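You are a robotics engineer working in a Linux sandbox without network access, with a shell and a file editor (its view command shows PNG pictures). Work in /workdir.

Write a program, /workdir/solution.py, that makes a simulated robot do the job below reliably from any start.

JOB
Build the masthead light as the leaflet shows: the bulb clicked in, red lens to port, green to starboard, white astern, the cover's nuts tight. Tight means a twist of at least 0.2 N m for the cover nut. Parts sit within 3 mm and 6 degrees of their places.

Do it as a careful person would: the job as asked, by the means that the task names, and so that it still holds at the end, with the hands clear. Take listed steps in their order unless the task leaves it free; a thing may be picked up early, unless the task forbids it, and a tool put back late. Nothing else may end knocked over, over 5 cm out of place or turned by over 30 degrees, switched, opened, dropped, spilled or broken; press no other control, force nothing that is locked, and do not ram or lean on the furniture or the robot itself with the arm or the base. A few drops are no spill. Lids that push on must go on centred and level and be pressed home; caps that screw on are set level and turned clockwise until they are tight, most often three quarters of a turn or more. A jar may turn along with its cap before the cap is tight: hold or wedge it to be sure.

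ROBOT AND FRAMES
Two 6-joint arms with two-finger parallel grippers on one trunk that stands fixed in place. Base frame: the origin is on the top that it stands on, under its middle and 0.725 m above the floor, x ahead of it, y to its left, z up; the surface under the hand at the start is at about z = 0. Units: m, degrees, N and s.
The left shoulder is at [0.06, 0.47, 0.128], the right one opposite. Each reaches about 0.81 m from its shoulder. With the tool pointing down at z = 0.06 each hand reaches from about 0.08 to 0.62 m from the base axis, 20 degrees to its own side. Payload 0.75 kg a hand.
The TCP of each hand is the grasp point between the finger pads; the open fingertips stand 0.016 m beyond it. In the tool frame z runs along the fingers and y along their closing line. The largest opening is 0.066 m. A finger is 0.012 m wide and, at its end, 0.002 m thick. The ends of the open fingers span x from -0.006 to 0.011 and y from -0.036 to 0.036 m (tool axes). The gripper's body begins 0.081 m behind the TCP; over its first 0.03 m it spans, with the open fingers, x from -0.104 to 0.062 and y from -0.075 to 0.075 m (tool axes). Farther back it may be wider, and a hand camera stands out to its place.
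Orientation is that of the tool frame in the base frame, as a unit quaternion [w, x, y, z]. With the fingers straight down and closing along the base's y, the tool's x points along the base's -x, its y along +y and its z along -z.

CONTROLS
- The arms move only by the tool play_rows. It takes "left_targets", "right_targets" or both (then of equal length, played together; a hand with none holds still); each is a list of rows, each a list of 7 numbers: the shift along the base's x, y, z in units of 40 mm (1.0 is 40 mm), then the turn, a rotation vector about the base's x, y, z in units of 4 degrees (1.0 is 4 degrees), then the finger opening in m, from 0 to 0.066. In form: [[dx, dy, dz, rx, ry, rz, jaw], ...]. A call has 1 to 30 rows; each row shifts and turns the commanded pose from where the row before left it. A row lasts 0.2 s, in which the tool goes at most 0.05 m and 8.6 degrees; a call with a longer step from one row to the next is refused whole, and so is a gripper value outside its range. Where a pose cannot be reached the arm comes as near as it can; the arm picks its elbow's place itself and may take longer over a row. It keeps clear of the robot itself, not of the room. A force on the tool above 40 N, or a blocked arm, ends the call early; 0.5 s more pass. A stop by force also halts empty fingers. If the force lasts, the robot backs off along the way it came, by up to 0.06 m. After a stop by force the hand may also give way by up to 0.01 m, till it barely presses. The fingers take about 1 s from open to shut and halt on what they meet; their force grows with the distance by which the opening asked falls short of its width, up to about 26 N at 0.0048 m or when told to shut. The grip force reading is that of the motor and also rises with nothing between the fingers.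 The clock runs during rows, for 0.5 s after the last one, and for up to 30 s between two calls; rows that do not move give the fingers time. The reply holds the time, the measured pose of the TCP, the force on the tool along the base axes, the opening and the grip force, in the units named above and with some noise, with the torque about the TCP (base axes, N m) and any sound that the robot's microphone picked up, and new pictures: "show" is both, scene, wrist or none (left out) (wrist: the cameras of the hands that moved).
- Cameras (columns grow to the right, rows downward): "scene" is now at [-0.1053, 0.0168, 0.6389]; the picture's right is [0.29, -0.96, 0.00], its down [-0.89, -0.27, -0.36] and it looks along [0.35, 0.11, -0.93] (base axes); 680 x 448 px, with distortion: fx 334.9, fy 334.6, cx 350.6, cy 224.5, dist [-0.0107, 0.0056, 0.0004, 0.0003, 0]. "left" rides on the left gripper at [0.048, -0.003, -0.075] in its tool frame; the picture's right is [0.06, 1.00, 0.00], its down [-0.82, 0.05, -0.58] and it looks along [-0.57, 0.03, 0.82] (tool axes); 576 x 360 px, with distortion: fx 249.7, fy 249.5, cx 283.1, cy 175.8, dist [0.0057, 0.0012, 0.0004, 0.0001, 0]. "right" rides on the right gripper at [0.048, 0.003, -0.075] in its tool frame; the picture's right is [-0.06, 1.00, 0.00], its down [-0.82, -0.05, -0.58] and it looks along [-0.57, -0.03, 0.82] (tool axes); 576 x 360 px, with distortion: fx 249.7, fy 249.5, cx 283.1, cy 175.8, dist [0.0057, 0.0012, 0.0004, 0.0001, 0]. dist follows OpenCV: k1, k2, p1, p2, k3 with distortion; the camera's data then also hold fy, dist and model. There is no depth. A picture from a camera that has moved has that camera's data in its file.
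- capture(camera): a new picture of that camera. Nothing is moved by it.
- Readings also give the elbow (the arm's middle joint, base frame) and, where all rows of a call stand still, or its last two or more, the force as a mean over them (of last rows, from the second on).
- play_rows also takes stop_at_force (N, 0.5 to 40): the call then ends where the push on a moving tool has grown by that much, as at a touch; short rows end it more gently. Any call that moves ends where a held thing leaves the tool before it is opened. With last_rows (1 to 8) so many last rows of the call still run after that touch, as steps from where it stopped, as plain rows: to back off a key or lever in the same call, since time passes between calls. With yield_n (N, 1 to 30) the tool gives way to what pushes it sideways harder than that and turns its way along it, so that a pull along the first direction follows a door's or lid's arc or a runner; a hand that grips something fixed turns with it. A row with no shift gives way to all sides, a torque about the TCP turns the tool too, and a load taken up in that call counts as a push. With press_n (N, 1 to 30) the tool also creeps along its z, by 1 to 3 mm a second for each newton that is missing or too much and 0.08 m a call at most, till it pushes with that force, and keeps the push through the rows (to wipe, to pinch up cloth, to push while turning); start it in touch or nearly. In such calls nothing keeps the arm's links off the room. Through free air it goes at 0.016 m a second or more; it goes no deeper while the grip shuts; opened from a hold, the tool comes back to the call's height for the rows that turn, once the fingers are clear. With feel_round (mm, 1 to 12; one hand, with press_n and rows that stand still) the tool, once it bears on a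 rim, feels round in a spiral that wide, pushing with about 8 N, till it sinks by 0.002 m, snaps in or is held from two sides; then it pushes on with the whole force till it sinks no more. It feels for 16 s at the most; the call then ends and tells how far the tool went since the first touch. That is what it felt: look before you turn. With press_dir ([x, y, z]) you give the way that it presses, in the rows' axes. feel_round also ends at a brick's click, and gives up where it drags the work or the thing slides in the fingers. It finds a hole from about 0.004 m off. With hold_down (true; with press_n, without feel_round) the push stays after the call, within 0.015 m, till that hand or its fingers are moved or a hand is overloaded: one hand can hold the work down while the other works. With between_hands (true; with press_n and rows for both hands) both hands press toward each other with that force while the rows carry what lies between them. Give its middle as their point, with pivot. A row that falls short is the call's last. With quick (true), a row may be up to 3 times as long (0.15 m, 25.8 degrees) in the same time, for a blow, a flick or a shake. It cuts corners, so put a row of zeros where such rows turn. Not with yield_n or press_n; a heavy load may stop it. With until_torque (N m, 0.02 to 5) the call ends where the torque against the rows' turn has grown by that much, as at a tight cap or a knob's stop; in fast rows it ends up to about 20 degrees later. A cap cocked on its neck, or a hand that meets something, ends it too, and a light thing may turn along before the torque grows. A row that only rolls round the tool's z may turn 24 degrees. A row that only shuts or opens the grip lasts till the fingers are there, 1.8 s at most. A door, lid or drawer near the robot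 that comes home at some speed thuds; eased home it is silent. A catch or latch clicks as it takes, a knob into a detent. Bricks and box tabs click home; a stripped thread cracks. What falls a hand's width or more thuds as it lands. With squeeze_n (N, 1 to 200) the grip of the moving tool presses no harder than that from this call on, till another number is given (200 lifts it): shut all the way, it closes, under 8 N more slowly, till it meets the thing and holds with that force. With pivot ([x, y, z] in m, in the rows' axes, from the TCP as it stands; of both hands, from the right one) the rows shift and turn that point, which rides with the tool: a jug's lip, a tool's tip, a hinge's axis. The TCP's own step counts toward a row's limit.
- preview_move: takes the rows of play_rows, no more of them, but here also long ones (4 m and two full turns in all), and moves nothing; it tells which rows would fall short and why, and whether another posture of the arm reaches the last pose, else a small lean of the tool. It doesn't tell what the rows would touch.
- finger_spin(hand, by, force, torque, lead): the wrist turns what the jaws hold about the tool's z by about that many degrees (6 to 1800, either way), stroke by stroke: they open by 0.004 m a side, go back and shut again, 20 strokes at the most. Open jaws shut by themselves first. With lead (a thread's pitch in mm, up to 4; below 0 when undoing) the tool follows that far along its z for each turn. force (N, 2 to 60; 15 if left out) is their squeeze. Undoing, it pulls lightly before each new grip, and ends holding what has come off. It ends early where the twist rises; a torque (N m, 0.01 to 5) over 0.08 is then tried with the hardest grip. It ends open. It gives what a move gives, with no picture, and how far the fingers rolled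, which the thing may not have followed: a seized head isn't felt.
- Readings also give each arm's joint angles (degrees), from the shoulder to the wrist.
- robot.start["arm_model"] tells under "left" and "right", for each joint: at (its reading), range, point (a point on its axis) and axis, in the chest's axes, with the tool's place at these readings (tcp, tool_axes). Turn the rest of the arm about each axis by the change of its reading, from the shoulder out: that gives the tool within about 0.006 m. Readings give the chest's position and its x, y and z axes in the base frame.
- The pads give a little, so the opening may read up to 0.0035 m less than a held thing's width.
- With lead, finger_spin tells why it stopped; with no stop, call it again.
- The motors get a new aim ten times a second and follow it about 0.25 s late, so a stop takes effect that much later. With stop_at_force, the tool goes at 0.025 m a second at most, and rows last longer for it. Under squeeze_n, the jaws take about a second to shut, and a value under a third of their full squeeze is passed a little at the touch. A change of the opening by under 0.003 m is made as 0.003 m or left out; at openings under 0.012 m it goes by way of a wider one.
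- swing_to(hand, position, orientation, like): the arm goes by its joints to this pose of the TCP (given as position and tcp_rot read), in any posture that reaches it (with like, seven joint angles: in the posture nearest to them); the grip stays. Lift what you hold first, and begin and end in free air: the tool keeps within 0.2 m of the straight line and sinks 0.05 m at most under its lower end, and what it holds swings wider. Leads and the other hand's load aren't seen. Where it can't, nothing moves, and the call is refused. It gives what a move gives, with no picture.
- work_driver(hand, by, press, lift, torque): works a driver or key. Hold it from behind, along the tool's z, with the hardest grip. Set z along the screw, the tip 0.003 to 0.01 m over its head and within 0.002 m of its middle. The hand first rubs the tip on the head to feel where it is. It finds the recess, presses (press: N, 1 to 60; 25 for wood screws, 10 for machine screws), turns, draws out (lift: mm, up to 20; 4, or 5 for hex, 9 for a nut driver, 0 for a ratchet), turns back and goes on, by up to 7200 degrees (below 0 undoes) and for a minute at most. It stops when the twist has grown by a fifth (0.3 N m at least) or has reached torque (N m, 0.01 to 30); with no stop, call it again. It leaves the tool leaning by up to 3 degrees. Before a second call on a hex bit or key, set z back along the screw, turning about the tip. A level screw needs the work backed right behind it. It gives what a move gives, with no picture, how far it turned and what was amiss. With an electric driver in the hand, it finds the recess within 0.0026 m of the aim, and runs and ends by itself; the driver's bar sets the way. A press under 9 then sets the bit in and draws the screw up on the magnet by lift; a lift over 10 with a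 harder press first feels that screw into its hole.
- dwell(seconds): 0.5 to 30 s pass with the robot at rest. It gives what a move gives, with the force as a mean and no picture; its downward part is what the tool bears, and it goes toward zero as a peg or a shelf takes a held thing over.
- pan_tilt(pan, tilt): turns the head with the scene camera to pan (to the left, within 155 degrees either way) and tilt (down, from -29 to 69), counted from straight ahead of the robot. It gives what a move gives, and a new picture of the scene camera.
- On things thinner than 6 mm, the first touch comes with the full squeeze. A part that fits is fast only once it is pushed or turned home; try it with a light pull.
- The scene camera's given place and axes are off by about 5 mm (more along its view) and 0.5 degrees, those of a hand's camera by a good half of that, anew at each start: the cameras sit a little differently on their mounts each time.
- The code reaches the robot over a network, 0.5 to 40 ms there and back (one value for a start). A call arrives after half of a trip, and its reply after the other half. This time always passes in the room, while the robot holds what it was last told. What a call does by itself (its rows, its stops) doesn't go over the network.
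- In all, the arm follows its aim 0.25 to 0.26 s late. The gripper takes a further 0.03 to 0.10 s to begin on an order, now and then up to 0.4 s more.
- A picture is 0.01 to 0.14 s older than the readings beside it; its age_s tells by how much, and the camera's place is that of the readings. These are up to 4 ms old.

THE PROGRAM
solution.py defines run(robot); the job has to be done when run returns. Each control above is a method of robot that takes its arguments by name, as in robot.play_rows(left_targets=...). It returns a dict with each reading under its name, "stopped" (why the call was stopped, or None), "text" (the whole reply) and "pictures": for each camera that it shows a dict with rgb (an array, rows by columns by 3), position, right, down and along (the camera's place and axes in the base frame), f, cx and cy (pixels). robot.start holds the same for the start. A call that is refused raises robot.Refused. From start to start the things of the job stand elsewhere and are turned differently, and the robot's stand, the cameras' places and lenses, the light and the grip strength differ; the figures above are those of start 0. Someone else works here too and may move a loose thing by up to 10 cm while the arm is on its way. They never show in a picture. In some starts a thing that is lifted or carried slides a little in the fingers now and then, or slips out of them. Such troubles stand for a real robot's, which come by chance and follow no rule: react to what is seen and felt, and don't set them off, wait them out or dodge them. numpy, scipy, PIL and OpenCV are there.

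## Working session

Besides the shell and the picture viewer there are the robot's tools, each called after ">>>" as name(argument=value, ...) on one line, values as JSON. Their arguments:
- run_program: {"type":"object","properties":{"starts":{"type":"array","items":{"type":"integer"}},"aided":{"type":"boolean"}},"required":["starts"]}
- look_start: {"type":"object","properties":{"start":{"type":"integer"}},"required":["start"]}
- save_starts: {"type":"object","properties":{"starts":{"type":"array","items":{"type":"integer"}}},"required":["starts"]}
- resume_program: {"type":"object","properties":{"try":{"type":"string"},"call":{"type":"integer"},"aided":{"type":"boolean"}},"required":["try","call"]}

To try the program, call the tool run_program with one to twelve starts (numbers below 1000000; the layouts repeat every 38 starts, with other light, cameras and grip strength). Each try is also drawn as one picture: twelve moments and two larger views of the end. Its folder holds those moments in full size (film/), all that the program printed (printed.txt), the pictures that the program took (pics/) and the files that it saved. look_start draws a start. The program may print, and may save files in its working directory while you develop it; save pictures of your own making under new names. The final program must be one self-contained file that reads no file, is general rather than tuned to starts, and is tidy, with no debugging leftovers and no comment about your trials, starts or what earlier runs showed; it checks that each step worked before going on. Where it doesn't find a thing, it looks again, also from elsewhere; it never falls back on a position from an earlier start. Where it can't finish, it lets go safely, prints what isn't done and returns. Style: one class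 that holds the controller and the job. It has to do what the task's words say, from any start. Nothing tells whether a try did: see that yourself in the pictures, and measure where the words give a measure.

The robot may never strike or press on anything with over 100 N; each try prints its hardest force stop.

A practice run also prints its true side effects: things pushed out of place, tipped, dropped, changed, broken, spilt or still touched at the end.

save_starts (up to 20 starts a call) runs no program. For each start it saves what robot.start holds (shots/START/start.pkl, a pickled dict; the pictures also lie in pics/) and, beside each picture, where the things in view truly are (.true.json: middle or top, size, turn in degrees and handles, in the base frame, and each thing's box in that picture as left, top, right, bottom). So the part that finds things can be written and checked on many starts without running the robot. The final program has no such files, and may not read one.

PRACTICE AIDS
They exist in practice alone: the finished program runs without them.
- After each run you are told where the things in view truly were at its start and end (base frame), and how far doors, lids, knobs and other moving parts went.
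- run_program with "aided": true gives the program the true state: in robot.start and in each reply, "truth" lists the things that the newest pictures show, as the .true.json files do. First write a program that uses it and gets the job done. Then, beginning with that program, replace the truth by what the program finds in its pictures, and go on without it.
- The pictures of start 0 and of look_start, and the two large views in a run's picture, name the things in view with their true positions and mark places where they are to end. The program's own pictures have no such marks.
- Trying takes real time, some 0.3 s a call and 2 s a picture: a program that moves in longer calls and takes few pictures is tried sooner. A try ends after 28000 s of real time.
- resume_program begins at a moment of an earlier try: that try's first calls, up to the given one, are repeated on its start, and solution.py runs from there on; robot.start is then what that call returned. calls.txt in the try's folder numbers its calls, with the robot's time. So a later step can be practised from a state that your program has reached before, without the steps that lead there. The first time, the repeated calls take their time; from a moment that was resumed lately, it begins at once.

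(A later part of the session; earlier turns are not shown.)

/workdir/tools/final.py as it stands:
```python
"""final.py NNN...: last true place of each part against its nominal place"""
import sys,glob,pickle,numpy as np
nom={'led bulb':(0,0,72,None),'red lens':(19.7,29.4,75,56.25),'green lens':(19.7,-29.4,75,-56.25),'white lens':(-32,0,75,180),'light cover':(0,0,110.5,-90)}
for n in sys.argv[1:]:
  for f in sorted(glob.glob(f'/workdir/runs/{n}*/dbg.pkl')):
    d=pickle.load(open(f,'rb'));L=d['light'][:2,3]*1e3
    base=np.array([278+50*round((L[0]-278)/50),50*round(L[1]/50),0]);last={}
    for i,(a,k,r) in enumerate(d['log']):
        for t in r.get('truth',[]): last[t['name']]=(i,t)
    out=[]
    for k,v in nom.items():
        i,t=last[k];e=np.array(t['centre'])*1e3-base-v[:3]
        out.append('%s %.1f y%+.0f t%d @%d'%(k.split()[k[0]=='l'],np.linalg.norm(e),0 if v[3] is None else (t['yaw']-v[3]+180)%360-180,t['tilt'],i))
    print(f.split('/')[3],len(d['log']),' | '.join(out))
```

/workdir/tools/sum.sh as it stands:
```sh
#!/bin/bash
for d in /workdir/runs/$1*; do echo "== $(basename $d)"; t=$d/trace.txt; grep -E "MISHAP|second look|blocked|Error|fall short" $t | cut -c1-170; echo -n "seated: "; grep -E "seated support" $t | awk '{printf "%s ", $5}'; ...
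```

>>> run_program(starts=[126,89,90,91,92,93,94,95], aided=true)

```text
start 126: the program ran to its end; ended at 1490 s after 1088 calls; force stops 0; side effects: none; picture: runs/038_start126/film.png
truly, at the start (base frame, m): red lens middle [0.202, 0.263, 0.025], turned -178.0 degrees; green lens middle [0.074, 0.188, 0.025], turned 68.0 degrees; white lens middle [0.156, 0.359, 0.025], turned -49.0 degrees; light cover middle [0.326, -0.122, 0.01], turned -125.0 degrees; led bulb middle [0.34, 0.227, 0.022], turned 64.0 degrees; cover nut middle [0.194, -0.084, 0.012], turned 55.0 degrees; cover nut middle [0.01, -0.108, 0.012], turned -46.0 degrees; cover nut middle [0.163, -0.161, 0.012], turned -171.0 degrees; leaflet middle [0.545, -0.62, 0.133], turned -90.0 degrees; bulb block middle [0.328, 0.42, 0.007], turned -90.0 degrees; catch pot middle [0.278, -0.58, 0.043], turned -90.0 degrees; liner cup middle [0.198, -0.42, 0.033], turned -90.0 degrees; leaflet middle [0.54, 0.114, 0.133], turned -88.0 degrees; pot lid middle [0.363, -0.78, 0.017], turned -90.0 degrees
truly, at the end (base frame, m): red lens middle [0.298, 0.13, 0.075], turned 56.0 degrees; white lens middle [0.246, 0.099, 0.075], turned 180.0 degrees; light cover middle [0.279, 0.1, 0.11], turned -90.0 degrees; cover nut middle [0.32, 0.1, 0.118], turned -62.0 degrees; cover nut middle [0.262, 0.061, 0.118], turned -16.0 degrees; cover nut middle [0.262, 0.139, 0.118], turned 104.0 degrees; liner cup middle [0.198, -0.42, 0.033], turned -90.0 degrees; bulb block middle [0.328, 0.42, 0.007], turned -90.0 degrees; catch pot middle [0.278, -0.58, 0.043], turned -90.0 degrees; leaflet middle [0.545, -0.62, 0.133], turned -90.0 degrees; pot lid middle [0.363, -0.78, 0.017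], turned -90.0 degrees; rim seal middle [0.198, -0.78, 0.007], turned -90.0 degrees
The masthead light is built.

start 89: the program ran to its end; ended at 1275 s after 940 calls; force stops 0; side effects: none; picture: runs/038_start89/film.png
truly, at the start (base frame, m): red lens middle [0.402, 0.243, 0.025], turned 128.0 degrees; green lens middle [0.322, 0.527, 0.025], turned -119.0 degrees; white lens middle [0.199, 0.148, 0.025], turned 68.0 degrees; light cover middle [0.345, -0.179, 0.01], turned 138.0 degrees; led bulb middle [0.18, 0.283, 0.022], turned -46.0 degrees; cover nut middle [0.366, -0.029, 0.012], turned -171.0 degrees; cover nut middle [0.283, -0.065, 0.012], turned 27.0 degrees; cover nut middle [0.23, -0.16, 0.012], turned -92.0 degrees; liner cup middle [0.248, -0.42, 0.033], turned -90.0 degrees; catch pot middle [0.328, -0.58, 0.043], turned -90.0 degrees; bulb block middle [0.378, 0.42, 0.007], turned -90.0 degrees; leaflet middle [0.595, -0.62, 0.133], turned -90.0 degrees; leaflet middle [0.592, 0.149, 0.133], turned -89.0 degrees; rim seal middle [0.248, -0.78, 0.007], turned -90.0 degrees
truly, at the end (base frame, m): white lens middle [0.296, 0.099, 0.075], turned -180.0 degrees; light cover middle [0.329, 0.1, 0.11], turned -90.0 degrees; cover nut middle [0.312, 0.061, 0.118], turned 90.0 degrees; cover nut middle [0.371, 0.1, 0.118], turned -67.0 degrees; cover nut middle [0.312, 0.139, 0.118], turned -171.0 degrees; liner cup middle [0.248, -0.42, 0.033], turned -90.0 degrees; catch pot middle [0.328, -0.58, 0.043], turned -90.0 degrees; bulb block middle [0.378, 0.42, 0.007], turned -90.0 degrees; leaflet middle [0.595, -0.62, 0.133], turned -90.0 degrees; rim seal middle [0.248, -0.78, 0.007], turned -90.0 degrees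; pot lid middle [0.413, -0.78, 0.017], turned -90.0 degrees
The masthead light is built.

start 90: the program ran to its end; ended at 1523 s after 1101 calls; force stops 0; side effects: none; picture: runs/038_start90/film.png
truly, at the start (base frame, m): red lens middle [0.348, 0.161, 0.025], turned -110.0 degrees; green lens middle [0.31, 0.26, 0.025], turned 90.0 degrees; white lens middle [0.22, 0.265, 0.025], turned -39.0 degrees; light cover middle [0.405, -0.186, 0.01], turned 77.0 degrees; led bulb middle [0.356, 0.313, 0.022], turned -65.0 degrees; cover nut middle [0.137, -0.193, 0.012], turned 48.0 degrees; cover nut middle [0.28, -0.137, 0.012], turned 16.0 degrees; cover nut middle [0.244, -0.069, 0.012], turned 24.0 degrees; bulb block middle [0.378, 0.37, 0.007], turned -90.0 degrees; leaflet middle [0.588, 0.167, 0.133], turned -87.0 degrees
truly, at the end (base frame, m): white lens middle [0.295, 0.048, 0.075], turned -179.0 degrees; light cover middle [0.328, 0.049, 0.11], turned -90.0 degrees; cover nut middle [0.312, 0.011, 0.118], turned -36.0 degrees; cover nut middle [0.312, 0.089, 0.118], turned -32.0 degrees; cover nut middle [0.371, 0.05, 0.118], turned -105.0 degrees; liner cup middle [0.248, -0.47, 0.033], turned -90.0 degrees; bulb block middle [0.378, 0.37, 0.007], turned -90.0 degrees; catch pot middle [0.328, -0.63, 0.043], turned -90.0 degrees; leaflet middle [0.595, -0.67, 0.133], turned -90.0 degrees
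The masthead light is built.

start 91: the program ran to its end; ended at 1456 s after 1060 calls; force stops 0; side effects: none; picture: runs/038_start91/film.png
truly, at the start (base frame, m): red lens middle [0.224, 0.294, 0.025], turned -147.0 degrees; green lens middle [0.23, 0.408, 0.025], turned 141.0 degrees; white lens middle [0.469, 0.344, 0.025], turned 96.0 degrees; light cover middle [0.166, 0.027, 0.01], turned 125.0 degrees; led bulb middle [0.188, 0.188, 0.022], turned -116.0 degrees; cover nut middle [0.332, -0.124, 0.012], turned 20.0 degrees; cover nut middle [0.385, -0.09, 0.012], turned 24.0 degrees; cover nut middle [0.169, -0.136, 0.012], turned -45.0 degrees; liner cup middle [0.248, -0.47, 0.033], turned -90.0 degrees; bulb block middle [0.378, 0.37, 0.007], turned -90.0 degrees; catch pot middle [0.328, -0.63, 0.043], turned -90.0 degrees; leaflet middle [0.595, -0.67, 0.133], turned -90.0 degrees
truly, at the end (base frame, m): white lens middle [0.297, 0.049, 0.075], turned 180.0 degrees; light cover middle [0.328, 0.05, 0.11], turned -90.0 degrees; cover nut middle [0.312, 0.089, 0.118], turned 161.0 degrees; cover nut middle [0.371, 0.05, 0.118], turned 167.0 degrees; cover nut middle [0.312, 0.011, 0.118], turned 59.0 degrees; liner cup middle [0.248, -0.47, 0.033], turned -90.0 degrees; bulb block middle [0.378, 0.37, 0.007], turned -90.0 degrees; catch pot middle [0.328, -0.63, 0.043], turned -90.0 degrees; leaflet middle [0.595, -0.67, 0.133], turned -90.0 degrees
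Trying to fit the cover: the cover is not where it was seen.
The masthead light is built.

start 92: the program ran to its end; ended at 1339 s after 978 calls; force stops 0; side effects: none; picture: runs/038_start92/film.png
truly, at the start (base frame, m): red lens middle [0.179, 0.03, 0.025], turned -179.0 degrees; green lens middle [0.349, 0.313, 0.025], turned -133.0 degrees; white lens middle [0.171, 0.158, 0.025], turned -72.0 degrees; light cover middle [0.364, -0.081, 0.01], turned -157.0 degrees; led bulb middle [0.267, 0.342, 0.022], turned -25.0 degrees; cover nut middle [0.129, -0.042, 0.012], turned 66.0 degrees; cover nut middle [0.201, -0.117, 0.012], turned -73.0 degrees; cover nut middle [0.407, -0.275, 0.012], turned 99.0 degrees; bulb block middle [0.378, 0.42, 0.007], turned -90.0 degrees; liner cup middle [0.248, -0.42, 0.033], turned -90.0 degrees; catch pot middle [0.328, -0.58, 0.043], turned -90.0 degrees; leaflet middle [0.565, 0.114, 0.133], turned -92.0 degrees; leaflet middle [0.595, -0.62, 0.133], turned -90.0 degrees; rim seal middle [0.248, -0.78, 0.007], turned -90.0 degrees
truly, at the end (base frame, m): red lens middle [0.348, 0.129, 0.075], turned 55.0 degrees; white lens middle [0.296, 0.101, 0.075], turned -179.0 degrees; light cover middle [0.329, 0.1, 0.11], turned -90.0 degrees; cover nut middle [0.371, 0.1, 0.118], turned 9.0 degrees; cover nut middle [0.312, 0.061, 0.118], turned -153.0 degrees; cover nut middle [0.312, 0.139, 0.118], turned 80.0 degrees; liner cup middle [0.248, -0.42, 0.033], turned -90.0 degrees; catch pot middle [0.328, -0.58, 0.043], turned -90.0 degrees; bulb block middle [0.378, 0.42, 0.007], turned -90.0 degrees; leaflet middle [0.595, -0.62, 0.133], turned -90.0 degrees; rim seal middle [0.248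, -0.78, 0.007], turned -90.0 degrees; pot lid middle [0.413, -0.78, 0.017], turned -90.0 degrees
The masthead light is built.

start 93: the program ran to its end; ended at 1353 s after 988 calls; force stops 0; side effects: none; picture: runs/038_start93/film.png
truly, at the start (base frame, m): red lens middle [0.262, 0.285, 0.025], turned 165.0 degrees; green lens middle [0.467, 0.42, 0.025], turned -84.0 degrees; white lens middle [0.247, 0.168, 0.025], turned -120.0 degrees; light cover middle [0.328, -0.226, 0.01], turned -140.0 degrees; led bulb middle [0.189, -0.005, 0.022], turned 85.0 degrees; cover nut middle [0.429, 0.035, 0.012], turned 41.0 degrees; cover nut middle [0.231, -0.067, 0.012], turned 15.0 degrees; cover nut middle [0.362, -0.081, 0.012], turned 125.0 degrees; bulb block middle [0.378, 0.37, 0.007], turned -90.0 degrees; liner cup middle [0.248, -0.47, 0.033], turned -90.0 degrees; catch pot middle [0.328, -0.63, 0.043], turned -90.0 degrees; leaflet middle [0.595, -0.67, 0.133], turned -90.0 degrees; leaflet middle [0.569, 0.035, 0.133], turned -92.0 degrees
truly, at the end (base frame, m): red lens middle [0.349, 0.079, 0.075], turned 55.0 degrees; white lens middle [0.296, 0.049, 0.075], turned -179.0 degrees; light cover middle [0.329, 0.049, 0.11], turned -90.0 degrees; cover nut middle [0.312, 0.011, 0.118], turned 88.0 degrees; cover nut middle [0.371, 0.05, 0.118], turned -40.0 degrees; cover nut middle [0.312, 0.089, 0.118], turned -76.0 degrees; liner cup middle [0.248, -0.47, 0.033], turned -90.0 degrees; bulb block middle [0.378, 0.37, 0.007], turned -90.0 degrees; catch pot middle [0.328, -0.63, 0.043], turned -90.0 degrees; leaflet middle [0.595, -0.67, 0.133], turned -90.0 degrees
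Trying to fit the nut: the nut is not where it was seen.
The masthead light is built.

start 94: the program ran to its end; ended at 1408 s after 1033 calls; force stops 0; side effects: none; picture: runs/038_start94/film.png
truly, at the start (base frame, m): red lens middle [0.15, 0.153, 0.025], turned -141.0 degrees; green lens middle [0.449, 0.307, 0.025], turned 3.0 degrees; white lens middle [0.059, 0.14, 0.025], turned 3.0 degrees; light cover middle [0.33, -0.197, 0.01], turned 82.0 degrees; led bulb middle [0.259, 0.211, 0.022], turned 48.0 degrees; cover nut middle [0.291, -0.309, 0.012], turned 25.0 degrees; cover nut middle [0.115, 0.087, 0.012], turned 97.0 degrees; cover nut middle [0.135, 0.033, 0.012], turned -66.0 degrees; bulb block middle [0.378, 0.37, 0.007], turned -90.0 degrees; liner cup middle [0.248, -0.47, 0.033], turned -90.0 degrees; catch pot middle [0.328, -0.63, 0.043], turned -90.0 degrees; leaflet middle [0.595, -0.67, 0.133], turned -90.0 degrees
truly, at the end (base frame, m): red lens middle [0.348, 0.079, 0.075], turned 56.0 degrees; white lens middle [0.297, 0.049, 0.075], turned 180.0 degrees; light cover middle [0.328, 0.05, 0.11], turned -90.0 degrees; cover nut middle [0.312, 0.089, 0.118], turned 165.0 degrees; cover nut middle [0.312, 0.011, 0.118], turned -157.0 degrees; cover nut middle [0.37, 0.05, 0.118], turned 52.0 degrees; liner cup middle [0.248, -0.47, 0.033], turned -90.0 degrees; bulb block middle [0.378, 0.37, 0.007], turned -90.0 degrees; catch pot middle [0.328, -0.63, 0.043], turned -90.0 degrees; leaflet middle [0.595, -0.67, 0.133], turned -90.0 degrees
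The masthead light is built.

start 95: the program ran to its end; ended at 1308 s after 941 calls; force stops 0; side effects: none; picture: runs/038_start95/film.png
truly, at the start (base frame, m): red lens middle [0.179, 0.392, 0.025], turned -177.0 degrees; green lens middle [0.335, 0.246, 0.025], turned 39.0 degrees; white lens middle [0.203, 0.207, 0.025], turned 77.0 degrees; light cover middle [0.129, 0.101, 0.01], turned 104.0 degrees; led bulb middle [0.293, 0.323, 0.022], turned 6.0 degrees; cover nut middle [0.382, 0.134, 0.012], turned -35.0 degrees; cover nut middle [0.164, -0.068, 0.012], turned -143.0 degrees; cover nut middle [0.084, -0.089, 0.012], turned -20.0 degrees; leaflet middle [0.545, -0.62, 0.133], turned -90.0 degrees; bulb block middle [0.328, 0.42, 0.007], turned -90.0 degrees; catch pot middle [0.278, -0.58, 0.043], turned -90.0 degrees; liner cup middle [0.198, -0.42, 0.033], turned -90.0 degrees; leaflet middle [0.542, 0.154, 0.133], turned -90.0 degrees; pot lid middle [0.363, -0.78, 0.017], turned -90.0 degrees
truly, at the end (base frame, m): white lens middle [0.245, 0.099, 0.075], turned -179.0 degrees; light cover middle [0.278, 0.1, 0.11], turned -90.0 degrees; cover nut middle [0.262, 0.139, 0.118], turned -33.0 degrees; cover nut middle [0.262, 0.061, 0.118], turned -22.0 degrees; cover nut middle [0.32, 0.1, 0.118], turned -117.0 degrees; liner cup middle [0.198, -0.42, 0.033], turned -90.0 degrees; bulb block middle [0.328, 0.42, 0.007], turned -90.0 degrees; catch pot middle [0.278, -0.58, 0.043], turned -90.0 degrees; leaflet middle [0.545, -0.62, 0.133], turned -90.0 degrees; pot lid middle [0.363, -0.78, 0.017], turned -90.0 degrees; rim seal middle [0.198, -0.78, 0.007], turned -90.0 degrees; leaflet middle [0.542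, 0.154, 0.133], turned -90.0 degrees
Trying to fit the cover: the cover is not where it was seen.
The masthead light is built.
```

```bash
cd /workdir; tools/sum.sh 038 | grep -v "fall short"; python tools/final.py 038; grep -h HEARD runs/038*/trace.txt | cut -c12-150 | sort | uniq -c
```

```text
== 038_start126
seated: 0.62 0.75 0.86 0.67 0.74 0.87 0.90 0.95  tight: 2 2 2 2 2 2  entries: 8  legs: 12  min inspect: 0.49 cover 0.55 cover 
== 038_start89
seated: 0.63 0.73 0.90 0.70 0.79 0.90 0.90 0.93  tight: 2 2 2 2 2 2  entries: 8  legs: 10  min inspect: 0.55 white lens 0.55 white lens 
== 038_start90
seated: 0.60 0.75 0.84 0.62 0.66 0.84 0.79 0.96  tight: 2 2 2 2 2 2  entries: 14  legs: 12  min inspect: 0.49 cover 0.53 bulb 
== 038_start91
 302   420 MISHAP the cover is not where it was seen []
seated: 0.68 0.62 0.85 0.59 0.88 0.90 0.91 0.94  tight: 2 2 2 2 2 2  entries: 10  legs: 12  min inspect: 0.14 cover 0.61 green lens 
== 038_start92
 108   153 second look 0.47 0.62 [-0.57  0.08  2.63  0.02  0.46  0.09]
seated: 0.55 0.68 0.91 0.68 0.80 0.91 0.89 0.93  tight: 2 2 2 2 2 2  entries: 8  legs: 11  min inspect: 0.51 cover 0.59 bulb 
== 038_start93
 644   913 MISHAP the nut is not where it was seen []
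seated: 0.59 0.71 0.87 0.66 0.85 0.90 0.80 0.92  tight: 2 2 2 2 2 2  entries: 8  legs: 11  min inspect: 0.06 nut 0.46 cover 
== 038_start94
seated: 0.53 0.72 0.87 0.59 0.84 0.89 0.82 0.91  tight: 2 2 2 2 2 2  entries: 10  legs: 10  min inspect: 0.60 white lens 0.62 white lens 
== 038_start95
 295   415 MISHAP the cover is not where it was seen []
seated: 0.60 0.73 0.86 0.68 0.85 0.91 0.91 0.95  tight: 2 2 2 2 2 2  entries: 8  legs: 11  min inspect: 0.20 cover 0.49 white lens 
038_start126 1088 bulb 0.0 y+0 t0 @415 | red 0.7 y-0 t0 @1087 | green 1.4 y+0 t0 @670 | white 1.0 y+0 t0 @1087 | cover 1.1 y+0 t0 @1087
038_start89 940 bulb 0.0 y+0 t0 @396 | red 1.4 y-0 t0 @396 | green 1.4 y-1 t0 @625 | white 1.0 y+0 t0 @939 | cover 1.1 y+0 t0 @939
038_start90 1101 bulb 0.0 y+0 t0 @766 | red 1.4 y-1 t0 @471 | green 1.4 y+0 t0 @766 | white 2.2 y+1 t0 @1100 | cover 1.1 y+0 t0 @1100
038_start91 1060 bulb 0.0 y+0 t0 @354 | red 1.4 y-0 t0 @991 | green 1.7 y+0 t0 @702 | white 1.4 y+0 t0 @1059 | cover 0.5 y+0 t0 @1059
038_start92 978 bulb 0.0 y+0 t0 @501 | red 0.5 y-1 t0 @977 | green 1.4 y+0 t0 @977 | white 1.0 y+1 t0 @977 | cover 1.1 y+0 t0 @977
038_start93 988 bulb 0.0 y+0 t0 @414 | red 1.4 y-1 t0 @987 | green 0.5 y-1 t0 @653 | white 1.0 y+1 t0 @987 | cover 1.5 y+0 t0 @987
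038_start94 1033 bulb 0.0 y+0 t0 @377 | red 0.5 y-0 t0 @1032 | green 0.8 y+1 t0 @377 | white 1.4 y+0 t0 @1032 | cover 0.5 y+0 t0 @1032
038_start95 941 bulb 0.0 y+0 t0 @381 | red 0.5 y-0 t0 @624 | green 0.9 y+1 t0 @618 | white 1.4 y+1 t0 @940 | cover 0.5 y+0 t0 @940
      8 HEARD snap
```

>>> run_program(starts=[96,97,98,99,100,101,102,103], aided=true)

```text
start 96: the program ran to its end; ended at 1384 s after 986 calls; force stops 0; side effects: none; picture: runs/039_start96/film.png
truly, at the start (base frame, m): red lens middle [0.095, 0.158, 0.025], turned -133.0 degrees; green lens middle [0.334, 0.287, 0.025], turned -117.0 degrees; white lens middle [0.255, 0.338, 0.025], turned -177.0 degrees; light cover middle [0.359, -0.182, 0.01], turned -93.0 degrees; led bulb middle [0.4, 0.395, 0.022], turned 146.0 degrees; cover nut middle [0.194, 0.236, 0.012], turned -33.0 degrees; cover nut middle [0.075, -0.044, 0.012], turned -139.0 degrees; cover nut middle [0.299, -0.056, 0.012], turned -174.0 degrees; liner cup middle [0.198, -0.42, 0.033], turned -90.0 degrees; catch pot middle [0.278, -0.58, 0.043], turned -90.0 degrees; bulb block middle [0.328, 0.42, 0.007], turned -90.0 degrees; leaflet middle [0.545, -0.62, 0.133], turned -90.0 degrees; pot lid middle [0.363, -0.78, 0.017], turned -90.0 degrees
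truly, at the end (base frame, m): red lens middle [0.298, 0.129, 0.075], turned 56.0 degrees; white lens middle [0.246, 0.099, 0.075], turned -180.0 degrees; light cover middle [0.278, 0.099, 0.11], turned -90.0 degrees; cover nut middle [0.262, 0.061, 0.118], turned -97.0 degrees; cover nut middle [0.262, 0.139, 0.118], turned 69.0 degrees; cover nut middle [0.321, 0.1, 0.118], turned 92.0 degrees; liner cup middle [0.198, -0.42, 0.033], turned -90.0 degrees; bulb block middle [0.328, 0.42, 0.007], turned -90.0 degrees; catch pot middle [0.278, -0.58, 0.043], turned -90.0 degrees; leaflet middle [0.545, -0.62, 0.133], turned -90.0 degrees; pot lid middle [0.363, -0.78, 0.017], turned -90.0 degrees; rim seal middle [0.198, -0.78, 0.007], turned -90.0 degrees
Trying to fit the cover: stopped in row 4 (right hand): the held thing left the tool; the commanded pose is now the measured one.
The masthead light is built.

start 97: the program ran to its end; ended at 1550 s after 1061 calls; force stops 0; side effects: none; picture: runs/039_start97/film.png
truly, at the start (base frame, m): red lens middle [0.314, 0.211, 0.025], turned -141.0 degrees; green lens middle [0.271, 0.507, 0.025], turned -175.0 degrees; white lens middle [0.18, 0.258, 0.025], turned 174.0 degrees; light cover middle [0.295, -0.1, 0.01], turned 5.0 degrees; led bulb middle [0.248, 0.239, 0.022], turned -154.0 degrees; cover nut middle [0.128, 0.169, 0.012], turned 139.0 degrees; cover nut middle [0.131, 0.263, 0.012], turned 30.0 degrees; cover nut middle [0.121, 0.068, 0.012], turned -140.0 degrees; liner cup middle [0.198, -0.42, 0.033], turned -90.0 degrees; catch pot middle [0.278, -0.58, 0.043], turned -90.0 degrees; bulb block middle [0.328, 0.42, 0.007], turned -90.0 degrees; leaflet middle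 [0.545, -0.62, 0.133], turned -90.0 degrees; leaflet middle [0.505, 0.122, 0.133], turned -85.0 degrees; pot lid middle [0.363, -0.78, 0.017], turned -90.0 degrees
truly, at the end (base frame, m): white lens middle [0.247, 0.099, 0.075], turned 180.0 degrees; light cover middle [0.278, 0.1, 0.11], turned -90.0 degrees; cover nut middle [0.262, 0.061, 0.118], turned -115.0 degrees; cover nut middle [0.262, 0.139, 0.118], turned 130.0 degrees; cover nut middle [0.32, 0.1, 0.118], turned -27.0 degrees; liner cup middle [0.198, -0.42, 0.033], turned -90.0 degrees; bulb block middle [0.328, 0.42, 0.007], turned -90.0 degrees; catch pot middle [0.278, -0.58, 0.043], turned -90.0 degrees; leaflet middle [0.545, -0.62, 0.133], turned -90.0 degrees; pot lid middle [0.363, -0.78, 0.017], turned -90.0 degrees; rim seal middle [0.198, -0.78, 0.007], turned -90.0 degrees; leaflet middle [0.505, 0.122, 0.133], turned -85.0 degrees
Trying to fit the bulb: the bulb does not click in.
Trying to fit the cover: the cover is not where it was seen.
Trying to fit the cover: stopped in row 4 (right hand): the held thing left the tool; the commanded pose is now the measured one.
The masthead light is built.

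start 98: the program ran to its end; ended at 1357 s after 932 calls; force stops 0; side effects: none; picture: runs/039_start98/film.png
truly, at the start (base frame, m): red lens middle [0.148, 0.184, 0.025], turned 97.0 degrees; green lens middle [0.237, 0.376, 0.025], turned -176.0 degrees; white lens middle [0.254, 0.253, 0.025], turned -60.0 degrees; light cover middle [0.241, -0.075, 0.01], turned -8.0 degrees; led bulb middle [0.27, 0.314, 0.022], turned 100.0 degrees; cover nut middle [0.106, -0.004, 0.012], turned -112.0 degrees; cover nut middle [0.127, 0.106, 0.012], turned 52.0 degrees; cover nut middle [0.194, 0.066, 0.012], turned 139.0 degrees; catch pot middle [0.328, -0.53, 0.043], turned -90.0 degrees; liner cup middle [0.248, -0.37, 0.033], turned -90.0 degrees; leaflet middle [0.595, -0.57, 0.133], turned -90.0 degrees; rim seal middle [0.248, -0.73, 0.007], turned -90.0 degrees; bulb block middle [0.378, 0.47, 0.007], turned -90.0 degrees; pot lid middle [0.413, -0.73, 0.017], turned -90.0 degrees
truly, at the end (base frame, m): white lens middle [0.296, 0.148, 0.075], turned -180.0 degrees; light cover middle [0.328, 0.15, 0.11], turned -90.0 degrees; cover nut middle [0.312, 0.111, 0.118], turned -73.0 degrees; cover nut middle [0.37, 0.15, 0.118], turned 177.0 degrees; cover nut middle [0.312, 0.189, 0.118], turned -98.0 degrees; catch pot middle [0.328, -0.53, 0.043], turned -90.0 degrees; liner cup middle [0.248, -0.37, 0.033], turned -90.0 degrees; bulb block middle [0.378, 0.47, 0.007], turned -90.0 degrees; leaflet middle [0.595, -0.57, 0.133], turned -90.0 degrees; rim seal middle [0.248, -0.73, 0.007], turned -90.0 degrees; pot lid middle [0.413, -0.73, 0.017], turned -90.0 degrees
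Trying to fit the nut: stopped in row 4 (left hand): the held thing left the tool; the commanded pose is now the measured one.
The masthead light is built.

start 99: the program ran to its end; ended at 1437 s after 1009 calls; force stops 0; side effects: none; picture: runs/039_start99/film.png
truly, at the start (base frame, m): red lens middle [0.278, 0.206, 0.025], turned 115.0 degrees; green lens middle [0.166, 0.041, 0.025], turned -113.0 degrees; white lens middle [0.234, 0.149, 0.025], turned -100.0 degrees; light cover middle [0.375, -0.253, 0.01], turned -138.0 degrees; led bulb middle [0.471, 0.313, 0.022], turned 8.0 degrees; cover nut middle [0.459, -0.021, 0.012], turned 139.0 degrees; cover nut middle [0.231, -0.151, 0.012], turned 38.0 degrees; cover nut middle [0.363, -0.076, 0.012], turned 91.0 degrees; liner cup middle [0.248, -0.47, 0.033], turned -90.0 degrees; bulb block middle [0.378, 0.37, 0.007], turned -90.0 degrees; catch pot middle [0.328, -0.63, 0.043], turned -90.0 degrees; leaflet middle [0.595, -0.67, 0.133], turned -90.0 degrees; leaflet middle [0.597, 0.031, 0.133], turned -92.0 degrees
truly, at the end (base frame, m): red lens middle [0.349, 0.079, 0.075], turned 55.0 degrees; white lens middle [0.296, 0.051, 0.075], turned -180.0 degrees; light cover middle [0.328, 0.049, 0.11], turned -90.0 degrees; cover nut middle [0.312, 0.011, 0.118], turned 86.0 degrees; cover nut middle [0.312, 0.089, 0.118], turned -38.0 degrees; cover nut middle [0.37, 0.05, 0.118], turned 15.0 degrees; liner cup middle [0.248, -0.47, 0.033], turned -90.0 degrees; bulb block middle [0.378, 0.37, 0.007], turned -90.0 degrees; catch pot middle [0.328, -0.63, 0.043], turned -90.0 degrees; leaflet middle [0.595, -0.67, 0.133], turned -90.0 degrees
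Trying to fit the cover: the cover is not where it was seen.
The masthead light is built.

start 100: the program ran to its end; ended at 1302 s after 912 calls; force stops 0; side effects: none; picture: runs/039_start100/film.png
truly, at the start (base frame, m): red lens middle [0.156, 0.005, 0.025], turned 4.0 degrees; green lens middle [0.213, 0.367, 0.025], turned -86.0 degrees; white lens middle [0.075, 0.113, 0.025], turned -104.0 degrees; light cover middle [0.339, -0.099, 0.01], turned 57.0 degrees; led bulb middle [0.264, 0.304, 0.022], turned -85.0 degrees; cover nut middle [0.218, -0.057, 0.012], turned 0.0 degrees; cover nut middle [0.207, -0.01, 0.012], turned 80.0 degrees; cover nut middle [0.11, -0.218, 0.012], turned 108.0 degrees; liner cup middle [0.198, -0.42, 0.033], turned -90.0 degrees; bulb block middle [0.328, 0.42, 0.007], turned -90.0 degrees; catch pot middle [0.278, -0.58, 0.043], turned -90.0 degrees; leaflet middle [0.545, -0.62, 0.133], turned -90.0 degrees; leaflet middle [0.528, 0.218, 0.133], turned -85.0 degrees; pot lid middle [0.363, -0.78, 0.017], turned -90.0 degrees
truly, at the end (base frame, m): white lens middle [0.246, 0.099, 0.075], turned -179.0 degrees; light cover middle [0.279, 0.099, 0.11], turned -90.0 degrees; cover nut middle [0.262, 0.061, 0.118], turned -89.0 degrees; cover nut middle [0.321, 0.1, 0.118], turned 16.0 degrees; cover nut middle [0.262, 0.139, 0.118], turned 31.0 degrees; liner cup middle [0.198, -0.42, 0.033], turned -90.0 degrees; bulb block middle [0.328, 0.42, 0.007], turned -90.0 degrees; catch pot middle [0.278, -0.58, 0.043], turned -90.0 degrees; leaflet middle [0.545, -0.62, 0.133], turned -90.0 degrees; leaflet middle [0.528, 0.218, 0.133], turned -85.0 degrees; pot lid middle [0.363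, -0.78, 0.017], turned -90.0 degrees; rim seal middle [0.198, -0.78, 0.007], turned -90.0 degrees
The masthead light is built.

start 101: the program ran to its end; ended at 1279 s after 906 calls; force stops 0; side effects: none; picture: runs/039_start101/film.png
truly, at the start (base frame, m): red lens middle [0.218, 0.448, 0.025], turned -162.0 degrees; green lens middle [0.382, 0.514, 0.025], turned -111.0 degrees; white lens middle [0.304, 0.314, 0.025], turned 36.0 degrees; light cover middle [0.33, -0.176, 0.01], turned 173.0 degrees; led bulb middle [0.128, 0.183, 0.022], turned -113.0 degrees; cover nut middle [0.161, 0.067, 0.012], turned 46.0 degrees; cover nut middle [0.25, -0.044, 0.012], turned -142.0 degrees; cover nut middle [0.096, 0.075, 0.012], turned -164.0 degrees; bulb block middle [0.378, 0.42, 0.007], turned -90.0 degrees; liner cup middle [0.248, -0.42, 0.033], turned -90.0 degrees; catch pot middle [0.328, -0.58, 0.043], turned -90.0 degrees; leaflet middle [0.528, 0.172, 0.133], turned -88.0 degrees; leaflet middle [0.595, -0.62, 0.133], turned -90.0 degrees; rim seal middle [0.248, -0.78, 0.007], turned -90.0 degrees
truly, at the end (base frame, m): white lens middle [0.296, 0.099, 0.075], turned 180.0 degrees; light cover middle [0.329, 0.099, 0.11], turned -90.0 degrees; cover nut middle [0.312, 0.061, 0.118], turned -29.0 degrees; cover nut middle [0.312, 0.139, 0.118], turned 119.0 degrees; cover nut middle [0.371, 0.1, 0.118], turned 23.0 degrees; liner cup middle [0.248, -0.42, 0.033], turned -90.0 degrees; catch pot middle [0.328, -0.58, 0.043], turned -90.0 degrees; bulb block middle [0.378, 0.42, 0.007], turned -90.0 degrees; leaflet middle [0.595, -0.62, 0.133], turned -90.0 degrees; rim seal middle [0.248, -0.78, 0.007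], turned -90.0 degrees; leaflet middle [0.528, 0.172, 0.133], turned -88.0 degrees; pot lid middle [0.413, -0.78, 0.017], turned -90.0 degrees
The masthead light is built.

start 102: the program ran to its end; ended at 1368 s after 982 calls; force stops 0; side effects: none; picture: runs/039_start102/film.png
truly, at the start (base frame, m): red lens middle [0.437, 0.309, 0.025], turned 135.0 degrees; green lens middle [0.283, 0.377, 0.025], turned 93.0 degrees; white lens middle [0.213, 0.191, 0.025], turned -147.0 degrees; light cover middle [0.345, -0.199, 0.01], turned 2.0 degrees; led bulb middle [0.337, 0.223, 0.022], turned -139.0 degrees; cover nut middle [0.402, -0.068, 0.012], turned -147.0 degrees; cover nut middle [0.264, -0.059, 0.012], turned 97.0 degrees; cover nut middle [0.174, -0.004, 0.012], turned -46.0 degrees; bulb block middle [0.378, 0.42, 0.007], turned -90.0 degrees; liner cup middle [0.248, -0.42, 0.033], turned -90.0 degrees; catch pot middle [0.328, -0.58, 0.043], turned -90.0 degrees; leaflet middle [0.595, -0.62, 0.133], turned -90.0 degrees; leaflet middle [0.583, 0.044, 0.133], turned -91.0 degrees; rim seal middle [0.248, -0.78, 0.007], turned -90.0 degrees
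truly, at the end (base frame, m): red lens middle [0.349, 0.129, 0.075], turned 56.0 degrees; white lens middle [0.297, 0.099, 0.075], turned 180.0 degrees; light cover middle [0.328, 0.099, 0.11], turned -90.0 degrees; cover nut middle [0.312, 0.139, 0.118], turned 160.0 degrees; cover nut middle [0.312, 0.061, 0.118], turned -4.0 degrees; cover nut middle [0.371, 0.1, 0.118], turned -120.0 degrees; liner cup middle [0.248, -0.42, 0.033], turned -90.0 degrees; catch pot middle [0.328, -0.58, 0.043], turned -90.0 degrees; bulb block middle [0.378, 0.42, 0.007], turned -90.0 degrees; leaflet middle [0.595, -0.62, 0.133], turned -90.0 degrees; rim seal middle [0.248, -0.78, 0.007], turned -90.0 degrees; pot lid middle [0.413, -0.78, 0.017], turned -90.0 degrees
The masthead light is built.

start 103: the program ran to its end; ended at 1407 s after 989 calls; force stops 0; side effects: none; picture: runs/039_start103/film.png
truly, at the start (base frame, m): red lens middle [0.356, 0.285, 0.025], turned -157.0 degrees; green lens middle [0.42, 0.331, 0.025], turned 160.0 degrees; white lens middle [0.361, 0.221, 0.025], turned 89.0 degrees; light cover middle [0.383, -0.217, 0.01], turned 109.0 degrees; led bulb middle [0.47, 0.297, 0.022], turned -5.0 degrees; cover nut middle [0.443, -0.035, 0.012], turned 128.0 degrees; cover nut middle [0.117, -0.15, 0.012], turned 126.0 degrees; cover nut middle [0.373, -0.035, 0.012], turned 33.0 degrees; bulb block middle [0.428, 0.42, 0.007], turned -90.0 degrees; liner cup middle [0.298, -0.42, 0.033], turned -90.0 degrees; catch pot middle [0.378, -0.58, 0.043], turned -90.0 degrees; leaflet middle [0.643, 0.158, 0.133], turned -88.0 degrees; leaflet middle [0.645, -0.62, 0.133], turned -90.0 degrees; rim seal middle [0.298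, -0.78, 0.007], turned -90.0 degrees
truly, at the end (base frame, m): white lens middle [0.346, 0.099, 0.075], turned -180.0 degrees; light cover middle [0.378, 0.099, 0.11], turned -90.0 degrees; cover nut middle [0.362, 0.139, 0.118], turned 62.0 degrees; cover nut middle [0.421, 0.1, 0.118], turned 51.0 degrees; cover nut middle [0.362, 0.061, 0.118], turned -63.0 degrees; liner cup middle [0.298, -0.42, 0.033], turned -90.0 degrees; catch pot middle [0.378, -0.58, 0.043], turned -90.0 degrees; bulb block middle [0.428, 0.42, 0.007], turned -90.0 degrees; rim seal middle [0.298, -0.78, 0.007], turned -90.0 degrees; leaflet middle [0.645, -0.62, 0.133], turned -90.0 degrees; pot lid middle [0.463, -0.78, 0.017], turned -90.0 degrees
Trying to fit the cover: stopped in row 13 (right hand): the held thing left the tool; the commanded pose is now the measured one.
The masthead light is built.
```

```bash
cd /workdir; tools/sum.sh 039 | grep -v "fall short"; python tools/final.py 039; grep HEARD runs/039*/trace.txt | cut -c1-150; grep -v "fall short" runs/039_start97/trace.txt | grep -v -E " stock | settle " | grep -B22 -A28 "does not click" | cut -c1-190
```

```text
== 039_start100
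seated: 0.53 0.73 0.83 0.63 0.77 0.85 0.79 0.93  tight: 2 2 2 2 2 2  entries: 9  legs: 10  min inspect: 0.50 cover 0.56 bulb 
== 039_start101
seated: 0.62 0.72 0.93 0.65 0.89 0.93 0.90 0.91  tight: 2 2 2 2 2 2  entries: 9  legs: 10  min inspect: 0.53 cover 0.55 bulb 
== 039_start102
seated: 0.56 0.69 0.76 0.63 0.84 0.91 0.83 0.92  tight: 2 2 2 2 2 2  entries: 8  legs: 10  min inspect: 0.57 green lens 0.59 cover 
== 039_start103
 292   432 MISHAP stopped in row 13 (right hand): the held thing left the tool; the commanded pose is now the measured one []
seated: 0.59 0.73 0.82 0.62 0.89 0.90 0.90 0.85  tight: 2 2 2 2 2 2  entries: 8  legs: 12  min inspect: 0.57 cover 0.64 white lens 
== 039_start96
 307   440 MISHAP stopped in row 4 (right hand): the held thing left the tool; the commanded pose is now the measured one []
seated: 0.51 0.67 0.87 0.57 0.87 0.86 0.86 0.88  tight: 2 2 2 2 2 2  entries: 8  legs: 11  min inspect: 0.63 white lens 0.64 white lens 
== 039_start97
  91   132 MISHAP the bulb does not click in []
 419   628 MISHAP the cover is not where it was seen []
 439   664 MISHAP stopped in row 4 (right hand): the held thing left the tool; the commanded pose is now the measured one []
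seated: 0.58 0.73 0.85 0.61 0.89 0.93 0.88 0.95  tight: 2 2 2 2 2 2  entries: 9  legs: 13  min inspect: 0.09 cover 0.62 bulb 
== 039_start98
 587   882 MISHAP stopped in row 4 (left hand): the held thing left the tool; the commanded pose is now the measured one []
 605   908 second look 0.10 0.12 [-3.49 -0.09  6.91 -2.35 -2.7  -0.99]
seated: 0.62 0.72 0.83 0.67 0.87 0.91 0.93 0.14 0.92  tight: 2 2 2 2 2 2  entries: 8  legs: 10  min inspect: 0.56 cover 0.62 bulb 
== 039_start99
 106   157 second look 0.37 0.53 [-1.73 -0.7   2.29 -0.85  2.03  0.33]
 304   441 MISHAP the cover is not where it was seen []
seated: 0.52 0.66 0.79 0.55 0.85 0.80 0.83 0.90  tight: 2 2 2 2 2 2  entries: 8  legs: 12  min inspect: 0.10 cover 0.53 cover 
039_start100 912 bulb 0.0 y+0 t0 @369 | red 1.4 y-0 t0 @369 | green 1.4 y+0 t0 @369 | white 1.0 y+1 t0 @911 | cover 1.5 y+0 t0 @911
039_start101 906 bulb 0.0 y+0 t0 @388 | red 1.4 y-0 t0 @388 | green 1.4 y+0 t0 @388 | white 1.0 y+0 t0 @905 | cover 1.5 y+0 t0 @905
039_start102 982 bulb 0.0 y+0 t0 @377 | red 1.4 y-0 t0 @981 | green 0.7 y+1 t0 @604 | white 1.4 y+0 t0 @981 | cover 1.1 y+0 t0 @981
039_start103 989 bulb 0.0 y+0 t0 @381 | red 1.4 y-0 t0 @381 | green 0.7 y+0 t0 @651 | white 1.0 y+0 t0 @988 | cover 1.1 y+0 t0 @988
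039_start96 986 bulb 0.0 y+0 t0 @985 | red 0.5 y-0 t0 @985 | green 1.4 y-1 t0 @406 | white 1.0 y+0 t0 @985 | cover 1.1 y+0 t0 @985
039_start97 1061 bulb 0.0 y+0 t0 @529 | red 1.4 y-0 t0 @1060 | green 1.6 y+0 t0 @1060 | white 1.4 y+0 t0 @1060 | cover 0.5 y+0 t0 @1060
039_start98 932 bulb 0.0 y+0 t0 @346 | red 1.4 y-0 t0 @346 | green 1.4 y-1 t0 @471 | white 2.0 y+0 t0 @931 | cover 0.5 y+0 t0 @931
039_start99 1009 bulb 0.0 y+0 t0 @697 | red 1.4 y-1 t0 @1008 | green 1.4 y+0 t0 @697 | white 1.0 y+0 t0 @1008 | cover 1.1 y+0 t0 @1008
runs/039_start100/trace.txt:  81   122 HEARD snap
runs/039_start101/trace.txt:  85   127 HEARD snap
runs/039_start102/trace.txt:  93   129 HEARD snap
runs/039_start103/trace.txt:  86   127 HEARD snap
runs/039_start103/trace.txt: 292   432 HEARD thud
runs/039_start96/trace.txt:  85   130 HEARD snap
runs/039_start97/trace.txt:  83   124 HEARD snap
runs/039_start97/trace.txt:  92   134 HEARD pop
runs/039_start97/trace.txt: 145   209 HEARD snap
runs/039_start98/trace.txt:  90   134 HEARD snap
runs/039_start99/trace.txt:  88   136 HEARD snap
  66   106 grip 0.0196 [ 1.61  0.59 -0.15 -0.07  0.47 -0.1 ]
  67   106 load support 0.93 0.93 [-0.2 -1.1  0.  -0.   0.  -0. ] (242.2 238.4 0.2 y0.0 t0.1) T [248, 238, 22] y-154.0 t1 foot 0.0
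  72   112 load support 0.85 0.89 [-0.    0.   -0.01 -0.   -0.   -0.  ] (273.1 100.7 148.3 y-39.7 t0.2) T [278, 100, 170] y166.0 t1 foot 0.148
  75   114 load support 0.87 0.94 [ 0.  -0.   0.1 -0.  -0.  -0. ] (272.9 100.7 122.6 y-40.3 t0.3) T [278, 100, 144] y166.0 t1 foot 0.122
  76   118   entry [0. 0.] T [279, 100, 87] y166.0 t1 foot 0.064
  77   119   lower [ 0.45 -0.22 13.67  0.37  0.05 -0.07] want 12.0 [-1.3, 1.9, 2.1] 
  78   120   lower [ 0.96 -0.91 12.15  0.32 -0.06 -0.06] want 9.0 [-0.8, 1.6, 5.8] 
  79   121   lower [-0.84 -0.65  6.77  0.18  0.15 -0.15] want 6.0 [0.0, -1.8, 3.4] 
  80   122   lower [-0.46 -0.67  3.42  0.39  0.29 -0.04] want 3.0 [-1.0, 1.9, 2.1] 
  81   122   lower [-0.15 -1.27  1.82  0.39  0.29 -0.04] want 0.0 [-1.7, 0.9, 5.5] 
  82   123   lower [-0.23 -1.35  1.6   0.44  0.13 -0.03] want -3.0 [-3.6, 5.3, 6.2] 
  83   124 HEARD snap
  83   124   lower [-0.71 -0.94  0.53  0.08 -0.07  0.14] want -6.0 [-1.3, 0.7, 16.6] snap
  83   124   bears [-0.71 -0.94  0.53] want -6.0 [-1.3, 0.7, 16.6] T [278, 99, 72] y166.0 t1 foot 0.05
  84   125   press 8 (272.7 100.2 49.9 y-39.6 t0.2) [1.9, -4.2, 16.0] 
  85   126   press 11 (272.8 100.4 49.9 y-39.7 t0.6) [1.5, -6.1, 19.1] 
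  86   127   press 14 (272.9 100.1 49.8 y-39.7 t1.1) [0.4, -1.2, 20.6] 
  87   128   press 17 (272.9 100.0 49.8 y-39.7 t1.2) [1.5, -5.1, 26.9] 
  88   129   press 20 (272.9 99.9 48.7 y-39.8 t1.6) [1.8, -3.8, 26.4] 
  89   130   press 23 (272.9 99.6 46.7 y-40.0 t1.8) [2.7, -4.9, 28.3] 
  90   131   press 26 (272.9 99.8 44.2 y-40.1 t2.1) [2.5, -4.6, 30.5] 
  91   132   press 29 (272.7 99.8 40.1 y-40.1 t2.3) [3.2, -7.0, 32.7] 
  91   132 MISHAP the bulb does not click in []
  92   134 HEARD pop
  97   139 load support 0.60 0.87 [-0.07  0.1  -9.36 -0.07  2.09  0.02] (159.0 -60.8 60.2 y-60.1 t2.2) T [164, -61, 82] y146.0 t2 foot 0.059
  99   142   lower [-0.75  0.72  4.97  0.38  0.09 -0.19] want 5.0 [0.6, -7.9, -0.3] 
 100   143   lower [ 0.61 -0.95  4.35 -0.13 -0.38 -0.16] want 2.0 [-0.8, 1.3, 1.8] 
 101   144   lower [ 0.78 -0.68  1.09  0.1  -0.27 -0.25] want -1.0 [1.2, -3.4, 3.1] 
 102   145   lower [ 0.88 -0.98  0.49  0.1  -0.27 -0.25] want -4.0 [0.5, 2.9, 6.7] 
 103   146   lower [ 1.06 -1.2   0.4  -0.01 -0.03 -0.17] want -7.0 [-0.7, 3.0, 7.9] 
 103   146   bears [ 1.06 -1.2   0.4 ] want -7.0 [-0.7, 3.0, 7.9] T [166, -61, 22] y147.0 t0 foot 0.0
 114   159 leg bulb left cost 0.01 grasp (162.0 -60.0 40.0 y100.0 t180.0) stop None
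 118   175 inspect bulb score 0.64 support 0.62 (161.5 -61.3 0.0 y0.0 t0.0) T [166, -61, 22] y147.0 t0 foot 0.0
 120   180 inspect bulb score 0.57 support 0.74 (161.3 -61.5 0.0 y0.0 t0.0) T [166, -61, 22] y147.0 t0 foot 0.0
 126   188 grip 0.0196 [-0.3  -0.42  0.47  0.07 -0.34  0.12]
 127   188 load support 0.88 0.90 [ 0.44  0.   -0.   -0.    0.   -0.  ] (161.3 -61.5 -0.0 y-0.0 t0.1) T [166, -61, 22] y147.0 t0 foot 0.0
 132   194 load support 0.91 0.92 [ 0.   -0.   -0.04  0.    0.   -0.  ] (276.0 100.3 148.1 y20.0 t0.0) T [281, 99, 171] y167.0 t0 foot 0.149
 134   196 load support 0.90 0.92 [-0.    0.    0.04 -0.    0.    0.  ] (274.3 100.5 122.8 y20.2 t0.2) T [279, 100, 145] y-176.0 t0 foot 0.123
 137   201   entry [0. 0.] T [278, 100, 87] y-177.0 t0 foot 0.065
 138   202   lower [ 0.34 -1.25 11.29  0.24  0.2  -0.03] want 12.0 [-3.1, 5.4, -0.6] 
 139   203   lower [-0.28 -0.56  9.55  0.61  0.39 -0.03] want 9.0 [-1.2, 3.3, 0.7] 
 140   204   lower [ 0.06 -1.14  5.84  0.13 -0.01 -0.15] want 6.0 [3.0, -5.5, 2.4] 
 141   205   lower [-0.65 -0.45  2.41  0.5   0.17 -0.15] want 3.0 [-2.4, 4.6, 1.0] 
 142   206   lower [-0.55 -0.56  1.03  0.66  0.21 -0.14] want 0.0 [-2.7, 5.3, 4.0] 
 143   207   lower [-0.11 -1.23  0.91  0.04 -0.24  0.39] want -3.0 [2.0, -5.3, 9.1] 
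 143   207   bears [-0.11 -1.23  0.91] want -3.0 [2.0, -5.3, 9.1] T [278, 100, 73] y-176.0 t0 foot 0.051
 144   208   press 8 (273.5 100.2 49.5 y20.3 t0.3) [0.0, 1.4, 12.9] 
 145   209 HEARD snap
 145   209   press 11 (272.9 100.4 48.1 y20.3 t0.4) [1.1, -3.4, 18.9] snap
 154   217 seated support 0.58 [ 0.32 -1.13  0.    0.    0.    0.  ] T [278, 100, 72] y-177.0 t0 foot 0.05
 160   224 leg red lens left cost 2.56 grasp (295.4 224.3 44.0 y102.0 t180.0) stop (130.0 -34.0 0.0 y0.0 t0.0)
```

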